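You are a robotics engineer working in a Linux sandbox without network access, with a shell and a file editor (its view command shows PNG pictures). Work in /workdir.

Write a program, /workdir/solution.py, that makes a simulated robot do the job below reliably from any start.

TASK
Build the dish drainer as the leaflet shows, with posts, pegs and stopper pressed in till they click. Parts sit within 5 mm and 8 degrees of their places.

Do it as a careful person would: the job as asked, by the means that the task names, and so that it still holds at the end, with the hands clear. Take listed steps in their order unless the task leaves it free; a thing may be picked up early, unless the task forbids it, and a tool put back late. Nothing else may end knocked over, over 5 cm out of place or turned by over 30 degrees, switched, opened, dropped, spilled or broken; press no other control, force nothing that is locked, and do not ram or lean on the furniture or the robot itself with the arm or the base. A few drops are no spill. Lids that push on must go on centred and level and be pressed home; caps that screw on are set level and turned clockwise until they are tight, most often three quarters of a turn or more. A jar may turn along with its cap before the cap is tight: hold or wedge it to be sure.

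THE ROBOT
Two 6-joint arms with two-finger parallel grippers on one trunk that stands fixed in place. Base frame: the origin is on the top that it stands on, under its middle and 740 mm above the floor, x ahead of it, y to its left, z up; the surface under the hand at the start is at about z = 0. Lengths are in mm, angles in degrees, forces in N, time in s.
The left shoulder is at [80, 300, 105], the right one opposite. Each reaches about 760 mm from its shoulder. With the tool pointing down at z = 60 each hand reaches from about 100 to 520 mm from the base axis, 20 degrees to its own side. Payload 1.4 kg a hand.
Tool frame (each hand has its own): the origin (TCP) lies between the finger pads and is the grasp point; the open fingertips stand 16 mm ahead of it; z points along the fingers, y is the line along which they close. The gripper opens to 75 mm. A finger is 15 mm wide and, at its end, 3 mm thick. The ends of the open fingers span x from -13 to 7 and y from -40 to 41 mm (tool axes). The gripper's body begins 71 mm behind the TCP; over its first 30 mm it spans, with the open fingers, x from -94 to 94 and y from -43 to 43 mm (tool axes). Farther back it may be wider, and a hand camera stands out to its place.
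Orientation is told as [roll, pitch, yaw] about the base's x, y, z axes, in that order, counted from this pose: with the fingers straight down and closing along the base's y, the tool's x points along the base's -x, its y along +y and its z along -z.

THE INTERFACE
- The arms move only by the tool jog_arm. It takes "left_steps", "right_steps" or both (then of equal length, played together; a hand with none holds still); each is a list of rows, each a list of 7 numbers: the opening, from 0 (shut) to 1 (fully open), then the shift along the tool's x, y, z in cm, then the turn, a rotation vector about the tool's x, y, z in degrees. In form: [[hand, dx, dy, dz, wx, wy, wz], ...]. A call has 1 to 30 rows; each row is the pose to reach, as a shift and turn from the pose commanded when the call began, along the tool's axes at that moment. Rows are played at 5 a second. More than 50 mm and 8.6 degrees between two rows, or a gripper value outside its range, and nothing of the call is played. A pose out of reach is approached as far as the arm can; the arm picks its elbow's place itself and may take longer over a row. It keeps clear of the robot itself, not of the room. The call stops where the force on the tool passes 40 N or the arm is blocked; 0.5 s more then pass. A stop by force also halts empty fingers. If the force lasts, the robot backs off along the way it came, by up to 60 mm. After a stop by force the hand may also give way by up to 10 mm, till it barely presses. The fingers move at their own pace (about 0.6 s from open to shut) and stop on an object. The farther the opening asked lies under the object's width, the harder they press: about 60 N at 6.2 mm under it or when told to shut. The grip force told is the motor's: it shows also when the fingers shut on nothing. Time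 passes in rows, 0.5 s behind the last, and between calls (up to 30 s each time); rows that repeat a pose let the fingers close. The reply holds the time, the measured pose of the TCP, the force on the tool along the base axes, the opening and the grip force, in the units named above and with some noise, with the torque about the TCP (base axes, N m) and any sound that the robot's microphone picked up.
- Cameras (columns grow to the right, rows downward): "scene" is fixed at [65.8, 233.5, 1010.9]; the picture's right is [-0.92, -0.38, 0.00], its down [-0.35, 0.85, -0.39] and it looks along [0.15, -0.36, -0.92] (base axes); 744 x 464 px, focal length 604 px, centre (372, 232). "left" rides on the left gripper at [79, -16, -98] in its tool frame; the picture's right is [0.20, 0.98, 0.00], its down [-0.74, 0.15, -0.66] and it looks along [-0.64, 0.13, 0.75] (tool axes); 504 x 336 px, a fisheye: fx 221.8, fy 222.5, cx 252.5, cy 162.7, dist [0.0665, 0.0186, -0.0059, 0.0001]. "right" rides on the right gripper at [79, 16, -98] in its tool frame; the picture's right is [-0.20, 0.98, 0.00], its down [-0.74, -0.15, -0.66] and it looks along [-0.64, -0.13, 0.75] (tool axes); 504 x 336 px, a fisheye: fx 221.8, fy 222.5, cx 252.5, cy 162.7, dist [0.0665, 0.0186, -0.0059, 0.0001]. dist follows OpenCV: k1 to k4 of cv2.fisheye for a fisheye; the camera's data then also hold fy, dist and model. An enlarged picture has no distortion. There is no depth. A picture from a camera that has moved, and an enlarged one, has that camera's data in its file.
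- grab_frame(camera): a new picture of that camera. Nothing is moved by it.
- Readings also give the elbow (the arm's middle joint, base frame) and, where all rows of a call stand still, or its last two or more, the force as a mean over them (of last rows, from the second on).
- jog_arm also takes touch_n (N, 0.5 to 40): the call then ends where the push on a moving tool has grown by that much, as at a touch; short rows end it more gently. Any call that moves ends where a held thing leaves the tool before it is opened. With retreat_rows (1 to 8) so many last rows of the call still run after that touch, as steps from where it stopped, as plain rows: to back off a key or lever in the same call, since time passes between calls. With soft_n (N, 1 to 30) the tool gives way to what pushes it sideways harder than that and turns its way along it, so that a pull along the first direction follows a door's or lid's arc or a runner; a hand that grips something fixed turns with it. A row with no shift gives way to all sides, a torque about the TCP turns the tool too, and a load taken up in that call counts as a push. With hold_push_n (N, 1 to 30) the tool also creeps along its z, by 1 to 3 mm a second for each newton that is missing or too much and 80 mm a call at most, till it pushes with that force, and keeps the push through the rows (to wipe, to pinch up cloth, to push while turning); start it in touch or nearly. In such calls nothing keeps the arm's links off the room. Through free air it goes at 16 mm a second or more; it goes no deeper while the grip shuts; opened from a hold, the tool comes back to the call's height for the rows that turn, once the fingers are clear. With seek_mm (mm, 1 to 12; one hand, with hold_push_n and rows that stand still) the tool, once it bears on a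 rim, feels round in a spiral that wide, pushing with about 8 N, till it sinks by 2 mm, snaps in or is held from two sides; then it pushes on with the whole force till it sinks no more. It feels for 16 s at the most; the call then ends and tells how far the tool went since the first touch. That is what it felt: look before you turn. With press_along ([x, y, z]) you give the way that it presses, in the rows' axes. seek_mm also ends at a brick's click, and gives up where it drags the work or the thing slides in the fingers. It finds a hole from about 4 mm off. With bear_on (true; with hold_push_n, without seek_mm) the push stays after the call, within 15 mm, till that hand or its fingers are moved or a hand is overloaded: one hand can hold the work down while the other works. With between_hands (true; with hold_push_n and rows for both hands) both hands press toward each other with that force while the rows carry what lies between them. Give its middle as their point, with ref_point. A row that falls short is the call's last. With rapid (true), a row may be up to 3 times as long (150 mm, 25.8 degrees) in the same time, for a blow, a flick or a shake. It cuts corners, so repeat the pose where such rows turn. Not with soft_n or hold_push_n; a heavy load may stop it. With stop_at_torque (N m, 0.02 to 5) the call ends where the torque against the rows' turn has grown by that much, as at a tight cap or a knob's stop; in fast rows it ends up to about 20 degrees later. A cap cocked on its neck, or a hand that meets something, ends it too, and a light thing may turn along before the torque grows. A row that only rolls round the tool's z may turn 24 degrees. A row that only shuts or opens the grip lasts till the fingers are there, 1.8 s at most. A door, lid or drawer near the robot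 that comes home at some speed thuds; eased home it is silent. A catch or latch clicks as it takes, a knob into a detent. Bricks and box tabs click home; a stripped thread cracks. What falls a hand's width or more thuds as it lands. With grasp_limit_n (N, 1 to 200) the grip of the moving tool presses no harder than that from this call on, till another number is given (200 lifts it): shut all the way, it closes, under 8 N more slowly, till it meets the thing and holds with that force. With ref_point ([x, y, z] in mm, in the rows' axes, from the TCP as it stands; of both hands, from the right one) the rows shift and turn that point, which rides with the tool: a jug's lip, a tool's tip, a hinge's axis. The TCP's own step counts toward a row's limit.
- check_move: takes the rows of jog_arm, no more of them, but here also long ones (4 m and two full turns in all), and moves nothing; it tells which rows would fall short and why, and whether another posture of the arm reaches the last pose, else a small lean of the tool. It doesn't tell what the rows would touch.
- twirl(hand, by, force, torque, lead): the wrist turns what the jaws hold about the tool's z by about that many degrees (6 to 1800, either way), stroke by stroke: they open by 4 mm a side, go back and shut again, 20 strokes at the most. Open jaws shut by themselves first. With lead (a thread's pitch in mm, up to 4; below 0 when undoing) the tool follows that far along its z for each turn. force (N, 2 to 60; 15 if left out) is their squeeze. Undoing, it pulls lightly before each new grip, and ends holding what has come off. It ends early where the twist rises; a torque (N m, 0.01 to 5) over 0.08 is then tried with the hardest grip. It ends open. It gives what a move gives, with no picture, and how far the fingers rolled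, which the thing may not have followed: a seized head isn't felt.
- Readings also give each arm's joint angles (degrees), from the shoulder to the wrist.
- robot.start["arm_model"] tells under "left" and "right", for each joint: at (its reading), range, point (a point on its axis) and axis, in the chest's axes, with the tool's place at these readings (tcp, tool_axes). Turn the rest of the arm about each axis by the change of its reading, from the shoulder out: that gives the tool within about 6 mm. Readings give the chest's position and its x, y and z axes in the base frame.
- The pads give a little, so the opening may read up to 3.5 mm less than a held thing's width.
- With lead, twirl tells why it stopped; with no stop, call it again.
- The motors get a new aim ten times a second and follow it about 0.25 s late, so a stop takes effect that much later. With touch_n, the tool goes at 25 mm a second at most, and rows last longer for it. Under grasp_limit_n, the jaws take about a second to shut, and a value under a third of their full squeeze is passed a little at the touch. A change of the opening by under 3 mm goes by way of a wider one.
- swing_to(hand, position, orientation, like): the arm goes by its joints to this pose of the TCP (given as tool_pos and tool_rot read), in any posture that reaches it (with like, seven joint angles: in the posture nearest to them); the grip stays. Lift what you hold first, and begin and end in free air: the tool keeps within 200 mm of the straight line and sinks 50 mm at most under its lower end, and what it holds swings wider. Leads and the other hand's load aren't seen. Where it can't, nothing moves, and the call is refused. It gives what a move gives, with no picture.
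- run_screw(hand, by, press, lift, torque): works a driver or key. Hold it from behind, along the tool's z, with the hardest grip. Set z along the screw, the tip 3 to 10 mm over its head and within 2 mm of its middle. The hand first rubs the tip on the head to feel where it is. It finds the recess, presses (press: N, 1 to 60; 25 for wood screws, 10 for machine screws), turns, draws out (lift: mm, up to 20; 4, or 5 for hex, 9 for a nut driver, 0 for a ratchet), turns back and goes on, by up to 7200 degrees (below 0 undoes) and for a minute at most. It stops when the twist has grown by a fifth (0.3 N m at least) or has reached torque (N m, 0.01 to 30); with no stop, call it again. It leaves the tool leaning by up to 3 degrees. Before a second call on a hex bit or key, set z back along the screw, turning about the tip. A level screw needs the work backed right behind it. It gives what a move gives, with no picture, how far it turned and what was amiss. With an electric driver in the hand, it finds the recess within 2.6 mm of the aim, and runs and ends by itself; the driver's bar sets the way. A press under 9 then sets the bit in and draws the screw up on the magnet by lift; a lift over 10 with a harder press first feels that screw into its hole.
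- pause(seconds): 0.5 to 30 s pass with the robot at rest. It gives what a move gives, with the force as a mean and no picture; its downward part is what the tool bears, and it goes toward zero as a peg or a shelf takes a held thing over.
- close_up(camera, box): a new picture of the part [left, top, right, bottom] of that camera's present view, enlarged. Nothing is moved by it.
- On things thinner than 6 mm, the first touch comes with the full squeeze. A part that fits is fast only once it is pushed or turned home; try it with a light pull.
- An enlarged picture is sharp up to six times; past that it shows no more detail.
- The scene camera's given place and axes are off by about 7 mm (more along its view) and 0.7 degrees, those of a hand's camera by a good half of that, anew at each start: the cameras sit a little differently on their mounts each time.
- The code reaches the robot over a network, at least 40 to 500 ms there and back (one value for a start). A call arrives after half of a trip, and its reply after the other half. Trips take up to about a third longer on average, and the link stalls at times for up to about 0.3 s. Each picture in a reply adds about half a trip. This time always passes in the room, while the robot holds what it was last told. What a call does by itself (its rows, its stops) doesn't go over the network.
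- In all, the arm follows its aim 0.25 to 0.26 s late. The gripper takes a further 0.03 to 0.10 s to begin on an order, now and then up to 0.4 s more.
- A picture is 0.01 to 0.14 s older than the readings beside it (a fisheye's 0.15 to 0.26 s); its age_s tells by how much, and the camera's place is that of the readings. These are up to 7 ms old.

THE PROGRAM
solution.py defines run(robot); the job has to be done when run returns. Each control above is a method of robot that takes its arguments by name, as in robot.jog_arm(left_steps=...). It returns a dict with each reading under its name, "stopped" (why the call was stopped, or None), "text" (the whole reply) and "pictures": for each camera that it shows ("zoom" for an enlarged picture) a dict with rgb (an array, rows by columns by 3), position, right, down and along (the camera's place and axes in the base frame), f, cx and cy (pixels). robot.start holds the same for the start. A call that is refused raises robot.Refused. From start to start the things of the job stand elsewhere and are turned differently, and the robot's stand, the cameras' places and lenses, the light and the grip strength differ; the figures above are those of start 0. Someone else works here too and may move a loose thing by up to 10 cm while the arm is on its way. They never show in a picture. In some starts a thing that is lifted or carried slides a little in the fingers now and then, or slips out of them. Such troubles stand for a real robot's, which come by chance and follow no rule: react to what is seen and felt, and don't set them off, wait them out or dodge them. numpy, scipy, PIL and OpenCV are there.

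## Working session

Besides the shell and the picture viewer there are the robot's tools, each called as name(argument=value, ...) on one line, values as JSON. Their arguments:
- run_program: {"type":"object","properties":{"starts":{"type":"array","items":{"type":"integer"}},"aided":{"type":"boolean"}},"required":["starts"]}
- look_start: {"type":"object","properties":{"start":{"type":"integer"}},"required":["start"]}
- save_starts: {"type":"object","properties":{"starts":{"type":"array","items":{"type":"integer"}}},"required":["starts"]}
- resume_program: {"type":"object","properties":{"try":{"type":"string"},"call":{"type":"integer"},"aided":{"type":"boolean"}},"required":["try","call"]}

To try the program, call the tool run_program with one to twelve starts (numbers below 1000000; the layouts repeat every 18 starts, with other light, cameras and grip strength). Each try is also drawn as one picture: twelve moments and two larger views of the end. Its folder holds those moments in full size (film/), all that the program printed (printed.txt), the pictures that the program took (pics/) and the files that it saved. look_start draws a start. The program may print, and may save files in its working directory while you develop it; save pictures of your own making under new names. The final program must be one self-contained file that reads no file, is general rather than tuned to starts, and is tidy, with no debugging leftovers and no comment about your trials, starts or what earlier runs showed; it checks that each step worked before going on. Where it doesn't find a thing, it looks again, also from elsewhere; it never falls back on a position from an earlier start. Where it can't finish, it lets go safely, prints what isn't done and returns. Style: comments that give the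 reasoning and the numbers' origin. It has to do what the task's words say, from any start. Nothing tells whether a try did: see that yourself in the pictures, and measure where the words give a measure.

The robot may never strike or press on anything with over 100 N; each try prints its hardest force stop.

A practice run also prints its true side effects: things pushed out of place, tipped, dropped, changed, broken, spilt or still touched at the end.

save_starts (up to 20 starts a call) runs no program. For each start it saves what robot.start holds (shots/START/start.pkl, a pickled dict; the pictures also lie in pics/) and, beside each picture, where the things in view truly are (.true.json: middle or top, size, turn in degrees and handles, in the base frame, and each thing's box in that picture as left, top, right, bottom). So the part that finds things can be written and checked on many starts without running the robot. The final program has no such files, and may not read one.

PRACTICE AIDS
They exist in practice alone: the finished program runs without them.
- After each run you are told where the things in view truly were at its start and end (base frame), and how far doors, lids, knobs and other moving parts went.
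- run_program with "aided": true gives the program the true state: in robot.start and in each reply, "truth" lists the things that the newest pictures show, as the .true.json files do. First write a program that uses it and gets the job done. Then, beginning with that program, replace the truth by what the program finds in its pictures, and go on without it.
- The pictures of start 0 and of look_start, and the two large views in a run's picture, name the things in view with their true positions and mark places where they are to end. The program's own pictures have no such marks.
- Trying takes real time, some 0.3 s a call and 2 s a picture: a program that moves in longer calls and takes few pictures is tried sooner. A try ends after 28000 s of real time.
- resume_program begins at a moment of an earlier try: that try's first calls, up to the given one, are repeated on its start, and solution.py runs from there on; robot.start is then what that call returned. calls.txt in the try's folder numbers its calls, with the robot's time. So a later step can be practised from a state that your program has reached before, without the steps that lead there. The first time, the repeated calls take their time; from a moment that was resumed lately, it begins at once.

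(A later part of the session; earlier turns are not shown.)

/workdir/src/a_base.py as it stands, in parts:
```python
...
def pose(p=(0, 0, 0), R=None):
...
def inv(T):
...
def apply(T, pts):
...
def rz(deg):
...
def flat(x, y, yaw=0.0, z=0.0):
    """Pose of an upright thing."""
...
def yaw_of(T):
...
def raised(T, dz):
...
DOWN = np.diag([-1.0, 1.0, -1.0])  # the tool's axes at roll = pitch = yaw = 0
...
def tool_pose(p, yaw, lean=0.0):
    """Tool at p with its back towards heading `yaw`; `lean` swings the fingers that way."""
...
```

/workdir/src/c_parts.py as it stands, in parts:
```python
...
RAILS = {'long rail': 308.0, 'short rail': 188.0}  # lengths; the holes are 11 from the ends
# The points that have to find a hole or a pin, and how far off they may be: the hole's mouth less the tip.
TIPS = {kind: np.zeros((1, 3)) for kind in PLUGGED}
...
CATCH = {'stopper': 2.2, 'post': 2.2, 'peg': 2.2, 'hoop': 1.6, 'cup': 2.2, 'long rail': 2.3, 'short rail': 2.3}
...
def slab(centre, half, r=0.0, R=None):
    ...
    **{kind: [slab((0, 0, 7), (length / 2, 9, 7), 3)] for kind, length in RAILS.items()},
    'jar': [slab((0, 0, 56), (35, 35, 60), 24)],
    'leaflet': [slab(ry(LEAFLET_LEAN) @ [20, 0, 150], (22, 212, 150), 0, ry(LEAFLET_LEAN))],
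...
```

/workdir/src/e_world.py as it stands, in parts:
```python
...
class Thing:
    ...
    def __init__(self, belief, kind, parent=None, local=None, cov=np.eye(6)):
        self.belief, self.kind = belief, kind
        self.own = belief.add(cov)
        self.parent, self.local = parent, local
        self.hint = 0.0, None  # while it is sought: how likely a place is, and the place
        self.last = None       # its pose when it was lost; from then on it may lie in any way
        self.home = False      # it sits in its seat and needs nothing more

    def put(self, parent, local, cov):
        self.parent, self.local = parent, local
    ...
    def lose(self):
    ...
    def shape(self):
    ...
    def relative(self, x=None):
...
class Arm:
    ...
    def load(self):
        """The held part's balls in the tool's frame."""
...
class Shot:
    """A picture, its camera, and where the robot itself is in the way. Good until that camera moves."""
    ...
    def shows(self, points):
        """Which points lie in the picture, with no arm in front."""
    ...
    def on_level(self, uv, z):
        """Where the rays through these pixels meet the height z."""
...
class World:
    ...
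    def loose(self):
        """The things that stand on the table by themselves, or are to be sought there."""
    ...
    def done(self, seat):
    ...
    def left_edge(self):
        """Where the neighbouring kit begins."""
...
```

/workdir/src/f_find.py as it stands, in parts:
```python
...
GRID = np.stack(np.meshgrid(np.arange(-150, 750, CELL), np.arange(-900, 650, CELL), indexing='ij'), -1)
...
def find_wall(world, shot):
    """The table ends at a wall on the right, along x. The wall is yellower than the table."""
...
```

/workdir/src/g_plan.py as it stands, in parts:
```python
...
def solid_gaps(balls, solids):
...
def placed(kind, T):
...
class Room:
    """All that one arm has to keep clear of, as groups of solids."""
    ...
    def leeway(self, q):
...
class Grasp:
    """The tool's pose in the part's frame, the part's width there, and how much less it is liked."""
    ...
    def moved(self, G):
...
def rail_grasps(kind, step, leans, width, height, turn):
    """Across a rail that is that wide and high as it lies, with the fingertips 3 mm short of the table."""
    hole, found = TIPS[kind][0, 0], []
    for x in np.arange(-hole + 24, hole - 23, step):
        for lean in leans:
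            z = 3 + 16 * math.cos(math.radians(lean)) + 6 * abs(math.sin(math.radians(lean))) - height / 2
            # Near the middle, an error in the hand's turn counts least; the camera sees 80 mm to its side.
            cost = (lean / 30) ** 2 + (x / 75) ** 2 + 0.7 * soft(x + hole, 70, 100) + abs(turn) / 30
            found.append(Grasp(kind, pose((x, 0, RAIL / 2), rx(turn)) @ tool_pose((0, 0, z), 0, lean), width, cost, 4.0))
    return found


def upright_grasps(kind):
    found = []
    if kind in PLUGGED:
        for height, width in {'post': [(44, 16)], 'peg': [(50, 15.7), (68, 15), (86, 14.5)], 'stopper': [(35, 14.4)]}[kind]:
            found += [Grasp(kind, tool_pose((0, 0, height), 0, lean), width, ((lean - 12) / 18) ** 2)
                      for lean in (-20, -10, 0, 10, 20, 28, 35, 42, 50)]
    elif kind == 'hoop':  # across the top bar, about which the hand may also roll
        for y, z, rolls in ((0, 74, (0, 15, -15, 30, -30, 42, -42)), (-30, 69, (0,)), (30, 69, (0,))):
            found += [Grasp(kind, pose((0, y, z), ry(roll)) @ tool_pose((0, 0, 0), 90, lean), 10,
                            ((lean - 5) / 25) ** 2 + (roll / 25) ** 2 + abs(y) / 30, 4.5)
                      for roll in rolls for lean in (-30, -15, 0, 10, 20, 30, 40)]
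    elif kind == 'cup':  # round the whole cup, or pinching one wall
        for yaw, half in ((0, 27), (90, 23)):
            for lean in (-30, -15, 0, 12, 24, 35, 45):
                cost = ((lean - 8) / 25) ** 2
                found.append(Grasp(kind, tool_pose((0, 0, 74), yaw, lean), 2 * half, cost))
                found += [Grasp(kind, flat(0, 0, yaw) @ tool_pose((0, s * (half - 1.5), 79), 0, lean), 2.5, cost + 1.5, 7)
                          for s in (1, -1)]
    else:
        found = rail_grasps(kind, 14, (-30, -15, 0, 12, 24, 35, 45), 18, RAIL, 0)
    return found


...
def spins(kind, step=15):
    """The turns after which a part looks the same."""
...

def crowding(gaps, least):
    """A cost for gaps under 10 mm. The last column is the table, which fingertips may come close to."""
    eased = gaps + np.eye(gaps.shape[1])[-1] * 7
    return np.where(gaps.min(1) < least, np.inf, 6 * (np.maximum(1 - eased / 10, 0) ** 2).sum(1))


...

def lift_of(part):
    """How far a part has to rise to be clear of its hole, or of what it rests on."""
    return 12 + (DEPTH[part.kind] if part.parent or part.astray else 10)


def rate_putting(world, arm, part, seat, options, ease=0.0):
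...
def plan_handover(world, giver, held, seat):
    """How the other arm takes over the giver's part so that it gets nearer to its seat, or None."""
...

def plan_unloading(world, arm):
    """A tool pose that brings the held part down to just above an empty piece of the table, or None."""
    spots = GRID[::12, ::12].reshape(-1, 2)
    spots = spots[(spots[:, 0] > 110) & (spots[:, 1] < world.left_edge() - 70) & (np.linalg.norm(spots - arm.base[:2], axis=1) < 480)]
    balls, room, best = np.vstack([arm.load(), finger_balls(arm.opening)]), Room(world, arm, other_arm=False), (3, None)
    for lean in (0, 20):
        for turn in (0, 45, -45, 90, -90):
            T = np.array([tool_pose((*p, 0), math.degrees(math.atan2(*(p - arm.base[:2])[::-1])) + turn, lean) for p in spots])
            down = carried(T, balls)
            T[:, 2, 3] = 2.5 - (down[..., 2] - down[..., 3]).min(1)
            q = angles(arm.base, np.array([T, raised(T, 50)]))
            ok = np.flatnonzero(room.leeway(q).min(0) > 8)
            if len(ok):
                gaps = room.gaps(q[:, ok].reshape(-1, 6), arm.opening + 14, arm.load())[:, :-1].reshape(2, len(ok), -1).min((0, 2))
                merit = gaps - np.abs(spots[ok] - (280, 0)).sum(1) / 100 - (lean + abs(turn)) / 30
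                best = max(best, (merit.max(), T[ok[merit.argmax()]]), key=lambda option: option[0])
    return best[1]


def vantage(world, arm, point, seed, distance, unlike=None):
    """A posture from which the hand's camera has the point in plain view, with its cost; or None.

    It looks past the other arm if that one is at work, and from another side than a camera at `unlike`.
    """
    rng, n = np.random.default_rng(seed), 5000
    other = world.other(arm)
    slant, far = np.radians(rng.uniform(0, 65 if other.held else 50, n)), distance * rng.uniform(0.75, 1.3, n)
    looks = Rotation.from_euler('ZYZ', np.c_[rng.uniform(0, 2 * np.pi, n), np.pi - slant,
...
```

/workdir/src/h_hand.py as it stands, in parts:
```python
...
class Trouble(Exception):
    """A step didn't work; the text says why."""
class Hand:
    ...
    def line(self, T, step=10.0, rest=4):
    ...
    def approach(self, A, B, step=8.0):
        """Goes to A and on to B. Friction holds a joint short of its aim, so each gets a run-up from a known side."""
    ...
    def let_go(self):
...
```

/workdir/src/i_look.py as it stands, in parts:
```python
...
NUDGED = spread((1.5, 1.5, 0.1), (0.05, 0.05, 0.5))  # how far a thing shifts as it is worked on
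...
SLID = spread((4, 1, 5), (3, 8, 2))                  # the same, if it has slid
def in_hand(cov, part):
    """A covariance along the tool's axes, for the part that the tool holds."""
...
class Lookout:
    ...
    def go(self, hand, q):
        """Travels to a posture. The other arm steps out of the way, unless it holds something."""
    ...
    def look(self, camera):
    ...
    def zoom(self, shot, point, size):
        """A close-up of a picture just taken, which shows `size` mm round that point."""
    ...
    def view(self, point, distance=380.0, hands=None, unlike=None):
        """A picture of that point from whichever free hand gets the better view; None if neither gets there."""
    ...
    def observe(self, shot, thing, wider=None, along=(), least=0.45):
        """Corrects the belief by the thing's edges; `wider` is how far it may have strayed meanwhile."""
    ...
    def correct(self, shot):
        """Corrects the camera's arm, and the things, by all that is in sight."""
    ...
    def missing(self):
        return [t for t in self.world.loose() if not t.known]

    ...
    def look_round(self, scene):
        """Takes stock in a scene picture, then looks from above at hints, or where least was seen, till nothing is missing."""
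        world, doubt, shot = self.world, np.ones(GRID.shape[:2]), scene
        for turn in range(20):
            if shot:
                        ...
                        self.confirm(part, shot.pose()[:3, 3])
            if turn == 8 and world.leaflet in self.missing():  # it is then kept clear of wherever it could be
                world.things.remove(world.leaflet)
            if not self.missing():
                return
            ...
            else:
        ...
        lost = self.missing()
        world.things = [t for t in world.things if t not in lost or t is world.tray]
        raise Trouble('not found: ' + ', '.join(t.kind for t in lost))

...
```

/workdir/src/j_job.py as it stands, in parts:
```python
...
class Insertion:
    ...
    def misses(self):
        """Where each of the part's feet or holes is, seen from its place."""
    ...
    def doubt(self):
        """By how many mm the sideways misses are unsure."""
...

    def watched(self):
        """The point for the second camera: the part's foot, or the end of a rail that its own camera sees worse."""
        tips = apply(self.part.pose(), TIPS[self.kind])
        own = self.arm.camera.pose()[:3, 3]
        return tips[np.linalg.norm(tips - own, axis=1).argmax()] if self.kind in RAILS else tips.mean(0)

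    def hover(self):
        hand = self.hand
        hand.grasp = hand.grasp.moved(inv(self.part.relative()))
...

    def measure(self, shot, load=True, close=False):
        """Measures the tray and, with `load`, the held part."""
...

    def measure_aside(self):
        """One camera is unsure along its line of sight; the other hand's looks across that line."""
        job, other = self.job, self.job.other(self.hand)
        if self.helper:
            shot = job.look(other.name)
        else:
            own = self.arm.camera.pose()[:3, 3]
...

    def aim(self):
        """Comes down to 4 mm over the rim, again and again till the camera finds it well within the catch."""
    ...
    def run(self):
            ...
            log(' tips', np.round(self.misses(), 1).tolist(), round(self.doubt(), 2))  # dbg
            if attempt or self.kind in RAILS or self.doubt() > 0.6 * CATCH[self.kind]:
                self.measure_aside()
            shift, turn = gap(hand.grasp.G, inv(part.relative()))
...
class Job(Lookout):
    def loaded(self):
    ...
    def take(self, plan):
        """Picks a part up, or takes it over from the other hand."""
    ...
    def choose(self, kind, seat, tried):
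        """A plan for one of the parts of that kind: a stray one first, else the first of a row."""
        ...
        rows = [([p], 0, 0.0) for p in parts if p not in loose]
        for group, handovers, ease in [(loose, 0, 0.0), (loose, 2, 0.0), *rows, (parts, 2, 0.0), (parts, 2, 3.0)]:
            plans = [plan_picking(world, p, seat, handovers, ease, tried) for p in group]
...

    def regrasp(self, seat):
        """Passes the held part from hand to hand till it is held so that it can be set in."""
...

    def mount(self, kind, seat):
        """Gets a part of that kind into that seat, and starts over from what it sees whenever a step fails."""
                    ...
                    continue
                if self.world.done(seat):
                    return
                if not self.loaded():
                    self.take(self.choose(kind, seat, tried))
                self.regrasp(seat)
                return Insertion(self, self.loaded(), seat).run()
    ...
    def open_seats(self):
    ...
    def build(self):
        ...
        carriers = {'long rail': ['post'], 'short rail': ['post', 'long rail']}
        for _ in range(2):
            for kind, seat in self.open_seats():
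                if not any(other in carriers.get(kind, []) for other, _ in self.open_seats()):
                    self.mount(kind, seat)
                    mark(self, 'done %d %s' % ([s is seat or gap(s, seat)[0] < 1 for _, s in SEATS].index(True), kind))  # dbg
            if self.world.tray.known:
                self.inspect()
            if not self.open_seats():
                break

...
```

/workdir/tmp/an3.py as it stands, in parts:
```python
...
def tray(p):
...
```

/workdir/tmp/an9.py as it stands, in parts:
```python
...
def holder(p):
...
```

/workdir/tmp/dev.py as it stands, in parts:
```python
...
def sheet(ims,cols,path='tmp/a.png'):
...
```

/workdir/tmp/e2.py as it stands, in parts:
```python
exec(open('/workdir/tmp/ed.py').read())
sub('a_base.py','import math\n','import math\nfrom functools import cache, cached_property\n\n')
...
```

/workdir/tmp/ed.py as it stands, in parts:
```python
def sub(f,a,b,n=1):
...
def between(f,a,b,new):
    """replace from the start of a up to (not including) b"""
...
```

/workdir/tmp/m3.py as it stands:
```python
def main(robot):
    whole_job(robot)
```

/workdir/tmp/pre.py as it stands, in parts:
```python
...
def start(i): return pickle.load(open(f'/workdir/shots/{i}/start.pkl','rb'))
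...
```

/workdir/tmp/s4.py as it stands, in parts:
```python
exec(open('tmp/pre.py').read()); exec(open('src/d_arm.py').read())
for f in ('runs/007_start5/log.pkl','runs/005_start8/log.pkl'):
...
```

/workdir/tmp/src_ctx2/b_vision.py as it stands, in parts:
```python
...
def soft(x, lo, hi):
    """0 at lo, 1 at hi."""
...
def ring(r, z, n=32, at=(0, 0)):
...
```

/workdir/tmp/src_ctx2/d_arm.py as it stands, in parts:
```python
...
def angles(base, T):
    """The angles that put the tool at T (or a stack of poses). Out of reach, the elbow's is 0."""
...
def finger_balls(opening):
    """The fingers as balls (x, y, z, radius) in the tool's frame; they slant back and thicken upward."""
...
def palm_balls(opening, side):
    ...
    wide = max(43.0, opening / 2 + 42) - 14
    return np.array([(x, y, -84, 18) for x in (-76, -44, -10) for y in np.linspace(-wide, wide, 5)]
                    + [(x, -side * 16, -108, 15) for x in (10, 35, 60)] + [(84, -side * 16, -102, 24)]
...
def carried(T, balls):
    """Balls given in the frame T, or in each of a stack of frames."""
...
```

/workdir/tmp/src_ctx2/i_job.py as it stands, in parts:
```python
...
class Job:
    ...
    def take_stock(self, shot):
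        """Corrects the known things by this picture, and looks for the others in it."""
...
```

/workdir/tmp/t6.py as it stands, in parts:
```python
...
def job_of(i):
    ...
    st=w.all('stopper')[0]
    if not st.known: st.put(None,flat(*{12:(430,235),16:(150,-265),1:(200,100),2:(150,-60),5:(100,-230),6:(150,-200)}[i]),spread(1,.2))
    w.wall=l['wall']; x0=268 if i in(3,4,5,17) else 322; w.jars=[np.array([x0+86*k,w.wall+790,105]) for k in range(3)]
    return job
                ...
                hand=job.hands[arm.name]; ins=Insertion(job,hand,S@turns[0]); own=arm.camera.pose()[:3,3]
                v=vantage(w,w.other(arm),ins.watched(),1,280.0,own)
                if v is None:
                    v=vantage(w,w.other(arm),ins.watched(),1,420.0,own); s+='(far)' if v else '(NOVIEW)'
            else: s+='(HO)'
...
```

View /workdir/tmp/a.png

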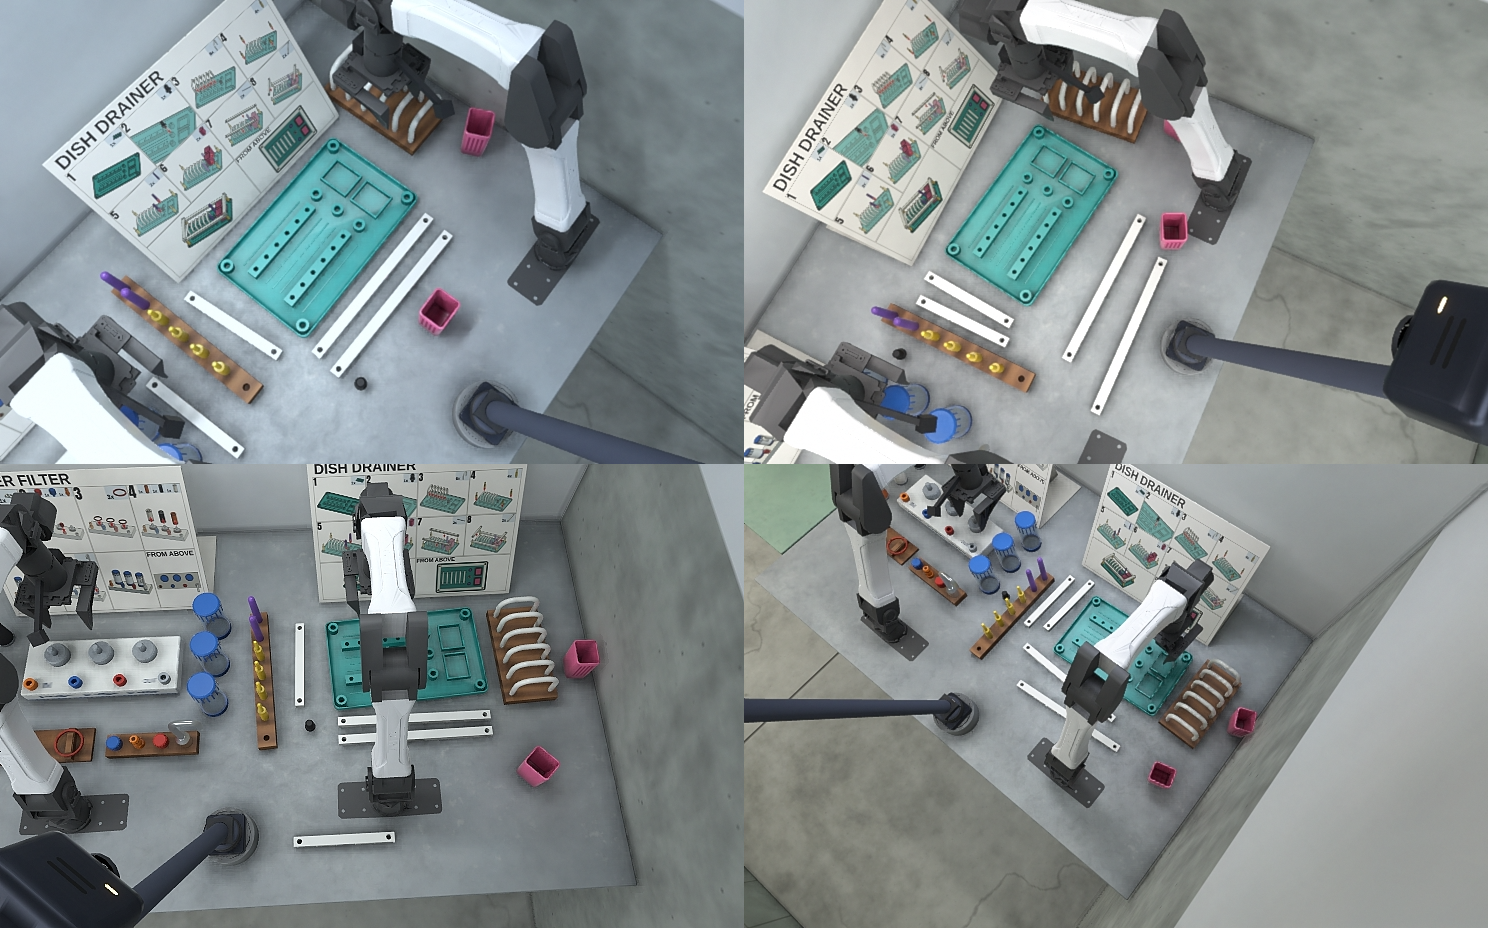

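```bash
cd /workdir; cat > tmp/t9.py <<'E'
exec(open('/workdir/tmp/pre.py').read())
log=lambda *a:None
s=start(12); job=Job(types.SimpleNamespace(start=s)); w=job.world; sh=Shot(w,'scene',s['pictures']['scene']); find_wall(w,sh); job.take_stock(sh)
print(sh.on_level(np.array([154.5,353.]),22), w.holder.pose()[:3,3], w.tray.pose()[:3,3], w.jars)
ims=[np.asarray(start(i)['pictures']['left']['rgb']) for i in (10,12)]
sheet([cv2.resize(i,None,fx=1.6,fy=1.6,interpolation=cv2.INTER_CUBIC) for i in ims],2)
E
python3 tmp/t9.py
```

```text
[467.29 232.59  22.  ] [379.75 177.91  -0.02] [ 376.94 -110.13    0.03] [array([315.86, 286.06, 105.  ])]
```

View /workdir/tmp/a.png

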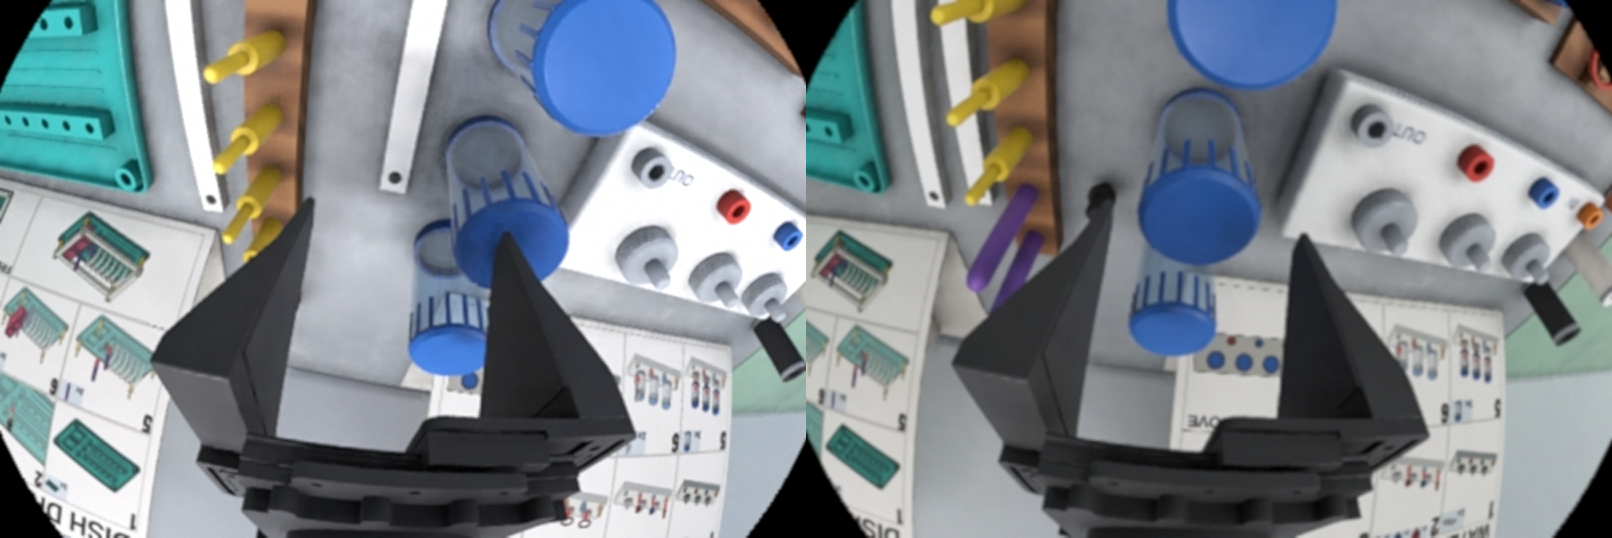

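```bash
cd /workdir; cat tmp/ed.py; cat > tmp/e1.py <<'E'
exec(open('/workdir/tmp/ed.py').read())
g='src/g_plan.py'
sub(g,"""    for x in np.arange(-hole + 24, hole - 23, step):
""","""    for x in np.linspace(4 - hole, hole - 4, int(2 * hole / step) + 1):
""")
sub(g,"""        for height, width in {'post': [(44, 16)], 'peg': [(50, 15.7), (68, 15), (86, 14.5)], 'stopper': [(35, 14.4)]}[kind]:
            found += [Grasp(kind, tool_pose((0, 0, height), 0, lean), width, ((lean - 12) / 18) ** 2)
                      for lean in (-20, -10, 0, 10, 20, 28, 35, 42, 50)]
""","""        # Height, width there, and a cost for the grips at the very top, which are for tight places.
        spots = {'post': [(44, 16, 0)], 'peg': [(50, 15.7, 0), (68, 15, 0), (86, 14.5, 0)],
                 'stopper': [(35, 14.4, 0), (41, 14.4, 2), (46, 14.4, 5)]}[kind]
        found = [Grasp(kind, tool_pose((0, 0, height), 0, lean), width, cost + ((lean - 12) / 18) ** 2, 4 if cost else 6)
                 for height, width, cost in spots for lean in (-20, -10, 0, 5, 10, 20, 28, 35, 42, 50)]
""")
between(g,"def crowding(","def lift_of(",'''def crowding(gaps, ease):
    """A cost for gaps under 10 mm. The last column is the table, which fingertips may come close to."""
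    blocked = (gaps.min(1) < 0.5 - ease) | (gaps[:, -1] < -2.5)
    eased = gaps + np.eye(gaps.shape[1])[-1] * 7
    return np.where(blocked, np.inf, 6 * (np.maximum(1 - eased / 10, 0) ** 2).sum(1))


def rate(world, arm, part, T, options, lift, ease=0.0):
    """For each grasp: the cost of handling the part at pose T, and the best of its spins.

    All shapes have a few mm of margin; `ease` gives up that much of it, and some of the joints' leeway.
    """
    turns, bold = spins(part.kind), min(ease, 3)
    room = Room(world, arm, [part], other_arm=False)
    costs = np.full((len(options), len(turns)), np.inf)
    own = placed(part.kind, T)
    for k, grasp in enumerate(options):
        at, balls = T @ turns @ grasp.G, carried(T @ turns, grasp.balls[grasp.balls[:, 3] < 12])
        ok = np.flatnonzero((at[:, 2, 2] < -0.55) & ((balls[..., 2] - balls[..., 3]).min(1) > -1 - bold))
        if not len(ok):
            continue
        steps = [at @ pose((0, 0, -share * grasp.back)) for share in (0, 0.5, 1)] + [raised(at, lift / 2), raised(at, lift)]
        q = angles(arm.base, np.array(steps))
        room_left = room.leeway(q).min(0)
        ok = ok[room_left[ok] > 4 - bold]
        if not len(ok):
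            continue
        cost = 3 * soft(room_left[ok], 18, 4) ** 2 + ((q[0, ok, 4:] / [0.8, 1.6]) ** 2).sum(1)
        empty = q[:3, ok].reshape(-1, 6)
        itself = solid_gaps(arm.balls(empty, grasp.opening)[0].reshape(-1, 4), own).reshape(3, len(ok), -1).min((0, 2))
        gaps = np.vstack([room.gaps(empty, grasp.opening), room.gaps(q[3:, ok].reshape(-1, 6), grasp.width)])
        cost += crowding(gaps.reshape(5, len(ok), -1).min(0), ease)
        costs[k, ok] = np.where(itself > 1 - bold, cost, np.inf)
    return costs.min(1), turns[costs.argmin(1)]


''')
between(g,"def plan_unloading(","def vantage(",'''def plan_unloading(world, arm, standing):
    """A tool pose that brings the held part down to just above an empty piece of the table, or None.

    With `standing` the part is upright there; else it comes down as it is held.
    """
    spots = GRID[::10, ::10].reshape(-1, 2)
    spots = spots[(spots[:, 0] > 110) & (spots[:, 1] < world.left_edge() - 70) & (np.linalg.norm(spots - arm.base[:2], axis=1) < 520)]
    facing = np.array([flat(*p, math.degrees(math.atan2(*(p - arm.base[:2])[::-1]))) for p in spots])
    if standing:
        holds = [flat(0, 0, turn) @ inv(arm.held.relative()) for turn in range(0, 360, 20)]
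    else:
        holds = [tool_pose((0, 0, 0), turn, lean) for lean in (0, 20) for turn in range(-90, 91, 30)]
    balls, room, best = np.vstack([arm.load(), finger_balls(arm.opening)]), Room(world, arm, other_arm=False), (-9, None)
    for hold in holds:
        down = carried(hold, balls)
        T = facing @ raised(hold, 1.5 - (down[:, 2] - down[:, 3]).min())
        q = angles(arm.base, np.array([T, raised(T, 50)]))
        ok = np.flatnonzero(room.leeway(q).min(0) > 8)
        if len(ok):
            gaps = room.gaps(q[:, ok].reshape(-1, 6), arm.opening + 14, arm.load())[:, :-1].reshape(2, len(ok), -1).min((0, 2))
            # Roomy, at a handy reach, and towards the middle, where both arms get at it.
            merit = (gaps - np.abs(spots[ok, 1]) / 100 - np.abs(np.linalg.norm(spots[ok] - arm.base[:2], axis=1) - 340) / 15
                     - 3 * (q[0, ok, 4:] ** 2).sum(1))
            merit[gaps < 4] = -np.inf
            best = max(best, (merit.max(), T[ok[merit.argmax()]]), key=lambda option: option[0])
    return best[1]


''')
c='src/c_parts.py'
sub(c,"""    'jar': [slab((0, 0, 56), (35, 35, 60), 24)],""","""    'jar': [slab((0, 0, 50), (hx, 33, 62), 18, rz(turn)) for hx, turn in ((20, 0), (20, 60), (20, 120))],""")
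sub(c,"""# The points that have to find""","""STEADY = ('cup', *RAILS)  # these can be stood on the table
# The points that have to find""")
d='src/d_arm.py'
sub(d,"(x, y, -84, 18)","(x, y, -86, 18)")
e='src/e_world.py'
sub(e,"""        self.home = False      # it sits in its seat and needs nothing more
""","""        self.home = False      # it sits in its seat and needs nothing more
        self.given_up = False  # a whole search didn't find it
""")
i='src/i_look.py'
sub(i,"return [t for t in self.world.loose() if not t.known]","return [t for t in self.world.loose() if not t.known and not t.given_up]")
sub(i,"""            if turn == 8 and world.leaflet in self.missing():  # it is then kept clear of wherever it could be
                world.things.remove(world.leaflet)
""","""            world.leaflet.given_up |= turn == 8  # it is then kept clear of wherever it could be
""")
sub(i,"""        world.things = [t for t in world.things if t not in lost or t is world.tray]
""","""        for thing in lost:
            thing.given_up = True
""")
j='src/j_job.py'
between(j,"    def watched(self):","    def hover(self):",'''    def watched(self):
        """The points for a second camera: a part's foot, or a rail's ends, the one far from its own camera first."""
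        tips = apply(self.part.pose(), TIPS[self.kind])
        if self.kind not in RAILS:
            return [tips.mean(0)]
        return sorted(tips, key=lambda tip: -np.linalg.norm(tip - self.arm.camera.pose()[:3, 3]))

''')
between(j,"    def measure_aside(self):","    def aim(self):",'''    def measure_above(self):
        """A rail's ends stick out from under the hand, so the scene camera's close-ups can show them."""
        scene = self.job.look('scene')
        for point in self.watched():
            if scene.shows(point + ring(14, 0, 8)).mean() > 0.6:
                self.measure(self.job.zoom(scene, point, 60), close=True)
        log(' above', np.round(self.misses(), 1).tolist(), round(self.doubt(), 2))  # dbg

    def measure_aside(self):
        """One camera is unsure along its line of sight; the other hand's looks across that line."""
        job, other, point = self.job, self.job.other(self.hand), self.watched()[0]
        if self.helper:
            shot = job.look(other.name)
        else:
            own = self.arm.camera.pose()[:3, 3]
            shot = job.view(point, 280.0, [other], own) or job.view(point, 420.0, [other], own)
        if shot:
            self.helper = other
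            self.measure(shot, self.kind in RAILS)
            self.measure(job.zoom(shot, point, 55), close=True)
        log(' aside', np.round(self.misses(), 1).tolist(), round(self.doubt(), 2), bool(shot))  # dbg

''')
sub(j,"""            if attempt or self.kind in RAILS or self.doubt() > 0.6 * CATCH[self.kind]:
""","""            if self.kind in RAILS:
                self.measure_above()
            if attempt or self.doubt() > 0.6 * CATCH[self.kind]:
""")
sub(j,"""        if self.helper:
            self.measure(self.job.look(self.helper.name))
        misses""","""        self.measure_above()
        if self.helper:
            self.measure(self.job.look(self.helper.name))
        misses""")
sub(j,"(parts, 2, 0.0), (parts, 2, 3.0)]:","(parts, 2, 0.0), (parts, 2, 3.0), (parts, 2, 7.0)]:")
between(j,"    def regrasp(self, seat):","    def mount(self",'''    def regrasp(self, seat, tried):
        """Stands the held part on the table or passes it from hand to hand, till it is held so that it can be set in."""
        stood = False
        for _ in range(4):
            hand = self.loaded()
            arm, part = hand.arm, hand.arm.held
            held = hand.grasp.moved(inv(part.relative()))
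            if np.isfinite(rate_putting(self.world, arm, part, seat, [held], ease=3.0)[0][0]):
                return
            if not stood and self.set_down(standing=True):
                stood, plan = True, self.choose(part.kind, seat, tried)
            else:
                plan = plan_handover(self.world, arm, held, seat)
            if plan is None:
                raise Trouble('no way to hand over the ' + part.kind)
            self.take(plan)

    def set_down(self, standing):
        """Leaves the held part on an empty piece of the table; tells whether there was a way to."""
        hand = self.loaded()
        arm, part = hand.arm, hand.arm.held
        if standing and part.kind not in STEADY or plan_unloading(self.world, arm, standing) is None:
            return False
        shot = self.look(hand.name)
        self.observe(shot, part, in_hand(SLID, part), least=0.4)
        T = plan_unloading(self.world, arm, standing)
        if T is None:
            return False
        log('SET DOWN', standing, T[:3, 3], T[:3, 2])  # dbg
        self.go(hand, angles(arm.base, raised(T, 50)))
        self.correct(self.look(hand.name))
        hand.approach(raised(T, 25), T)
        there, back = part.pose(), hand.grasp.moved(inv(part.relative())).back
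        hand.let_go()
        if standing:
            part.put(None, flat(*there[:2, 3], yaw_of(there)), 4 * NUDGED)
        else:
            part.lose()
        hand.line(arm.pose() @ pose((0, 0, -back)), rest=0)
        return True

    def unload(self):
        if self.loaded() and not (self.set_down(standing=True) or self.set_down(standing=False)):
            raise Trouble('no room to put down the ' + self.loaded().arm.held.kind)

''')
sub(j,"self.regrasp(seat)","self.regrasp(seat, tried)")
sub(j,"""        for _ in range(2):
            for kind, seat in self.open_seats():
                if not any(other in carriers.get(kind, []) for other, _ in self.open_seats()):
                    self.mount(kind, seat)
""","""        for _ in range(2):
            for thing in self.world.things:
                thing.given_up &= thing is self.world.leaflet
            for kind, seat in self.open_seats():
                if self.world.tray.given_up:
                    raise Trouble('there is no tray')
                if not any(other in carriers.get(kind, []) for other, _ in self.open_seats()):
                    self.mount(kind, seat)
""")
sub(j,"""                if self.world.done(seat):
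                    return
""","""                if self.world.done(seat) or not self.world.tray.known:
                    return
""")
E
python3 tmp/e1.py; sed -i 's/12:(430,235)/12:(467,233)/; s/ins.watched()/ins.watched()[0]/g; s/x0=268 if i in(3,4,5,17) else 322/x0=280 if i in(3,4,5,17) else 316/' tmp/t6.py; OMP_NUM_THREADS=1 python3 tmp/t6.py 10 12 3 7 | sed 's/(far)//g; s/(NOVIEW)/!/g'
```

```text
def sub(f,a,b,n=1):
    f='/workdir/src/'+f if '/' not in f else f
    s=open(f).read(); assert a in s,(f,a); open(f,'w').write(s.replace(a,b) if n==0 else s.replace(a,b,n))
def between(f,a,b,new):
    """replace from the start of a up to (not including) b"""
    f='/workdir/src/'+f if '/' not in f else f
    s=open(f).read(); i=s.index(a); j=len(s) if b is None else s.index(b,i+1); open(f,'w').write(s[:i]+new+s[j:])
10 stR10/0 hoR18/1 hoR10/3 hoR18/4 hoR18/4 hoR18/4 hoR18/4 poR35/2 poL35/2! poL20/0 poL20/0 peL35/2 peL28/1 cuR12/2 cuR12/2 loR35/4 loR12/1 shR35/5 shL45/7 11 2.7
12 stL28/13 hoR10/1 hoR10/2 hoR10/2 hoR10/3 hoR20/3 hoR20/3 poR28/1 poR28/1 poL20/0 poL20/0 peL42/3 peL28/1 cuR12/1 cuR0/2 loR24/2 loR12/1 shR24/4 shL12/1 12 2.3
3 stR10/0 hoR10/0 hoR10/1 hoR10/1 hoR20/2 hoR20/2 hoR20/3 poR20/0! poR10/0 poR10/0 poR20/0 peR20/0 peR20/0 cuR12/1! cuR35/9! loR15/3 loR0/2! shR12/2! shR12/1 11 2.3
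7 stR20/1 hoR10/0 hoR10/2 hoR10/2 hoR20/2 hoR20/3 hoR15/3 poR20/1 poR20/1 poR20/1 poL20/0 peR28/1 peR28/1 cuR24/2 cuR45/30(HO) loR15/4 loR0/2 shR12/2 shR12/1 11 1.7
```

```bash
cd /workdir; python3 - <<'E'
exec(open('/workdir/tmp/ed.py').read())
sub('src/c_parts.py',"[slab((0, 0, 50), (hx, 33, 62), 18, rz(turn)) for hx, turn in ((20, 0), (20, 60), (20, 120))]","[slab((0, 0, 50), (19, 32, 62), 12, rz(turn)) for turn in (0, 60, 120)]")
E
OMP_NUM_THREADS=1 python3 tmp/t6.py 10 12 | sed 's/(far)//g; s/(NOVIEW)/!/g'; ./build.sh tmp/m3.py
```

```text
10 stR10/0 hoR18/1 hoR10/3 hoR18/4 hoR18/4 hoR18/4 hoR18/4 poR35/2 poL35/2! poL20/0 poL20/0 peL35/2 peL28/1 cuR12/2 cuR12/2 loR35/4 loR12/1 shR35/5 shL45/7 9 2.1
12 stL28/13 hoR10/1 hoR10/2 hoR10/2 hoR10/3 hoR20/3 hoR20/3 poR28/1 poR28/1 poL20/0 poL20/0 peL42/3 peL28/1 cuR12/1 cuR0/2 loR24/2 loR12/1 shR24/4 shL12/1 10 2.0
```

run_program(starts=[25])

```text
start 25: the program ran to its end; ended at 1092 s after 512 calls; force stops 0; side effects: none; picture: runs/020_start25/film.png
truly, at the start (base frame, mm): drip tray middle [389.0, -220.0, 11.0], turned -86.0 degrees; plate hoop middle [316.0, -458.0, 47.0], turned 0.0 degrees; plate hoop middle [352.0, -458.0, 47.0], turned 0.0 degrees; plate hoop middle [388.0, -458.0, 47.0], turned 0.0 degrees; plate hoop middle [424.0, -458.0, 47.0], turned 0.0 degrees; plate hoop middle [460.0, -458.0, 47.0], turned 0.0 degrees; plate hoop middle [496.0, -458.0, 47.0], turned 0.0 degrees; cutlery cup middle [415.0, -565.0, 40.0], turned 111.0 degrees; cutlery cup middle [191.0, -487.0, 40.0], turned 15.0 degrees; long rail middle [240.0, -158.0, 7.0], turned 88.0 degrees; short rail middle [410.0, -19.0, 7.0], turned -2.0 degrees; long rail middle [171.0, -214.0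, 7.0], turned 95.0 degrees; short rail middle [386.0, 31.0, 7.0], turned -1.0 degrees; corner post middle [206.0, 80.0, 50.0], turned 91.0 degrees; corner post middle [250.0, 80.0, 50.0], turned 91.0 degrees; corner post middle [294.0, 81.0, 50.0], turned 91.0 degrees
truly, at the end (base frame, mm): drip tray middle [389.0, -220.0, 11.0], turned -86.0 degrees; plate hoop middle [390.0, -237.0, 47.0], turned 94.0 degrees; plate hoop middle [388.0, -210.0, 47.0], turned 94.0 degrees; plate hoop middle [387.0, -183.0, 47.0], turned 94.0 degrees; plate hoop middle [385.0, -156.0, 47.0], turned 94.0 degrees; plate hoop middle [383.0, -129.0, 47.0], turned 95.0 degrees; plate hoop middle [381.0, -103.0, 47.0], turned 94.0 degrees; cutlery cup middle [362.0, -325.0, 45.0], turned 95.0 degrees; cutlery cup middle [432.0, -322.0, 45.0], turned 94.0 degrees; long rail middle [472.0, -214.0, 68.0], turned -86.0 degrees; short rail middle [399.0, -362.0, 82.0], turned 4.0 degrees; long rail middle [307.0, -227.0, 68.0], turned -86.0 degrees; short rail middle [378.0, -78.0, 82.0], turned 4.0 degrees; corner post middle [483.0, -356.0, 50.0], turned 65.0 degrees; corner post middle [317.0, -369.0, 50.0], turned 65.0 degrees; corner post middle [462.0, -71.0, 50.0], turned 96.0 degrees
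stopper: not where it was: stopper
long rail: no room to set in the long rail
long rail: something holds the right arm back
long rail: no room to set in the long rail
long rail: no room to set in the long rail
The dish drainer is built.
```

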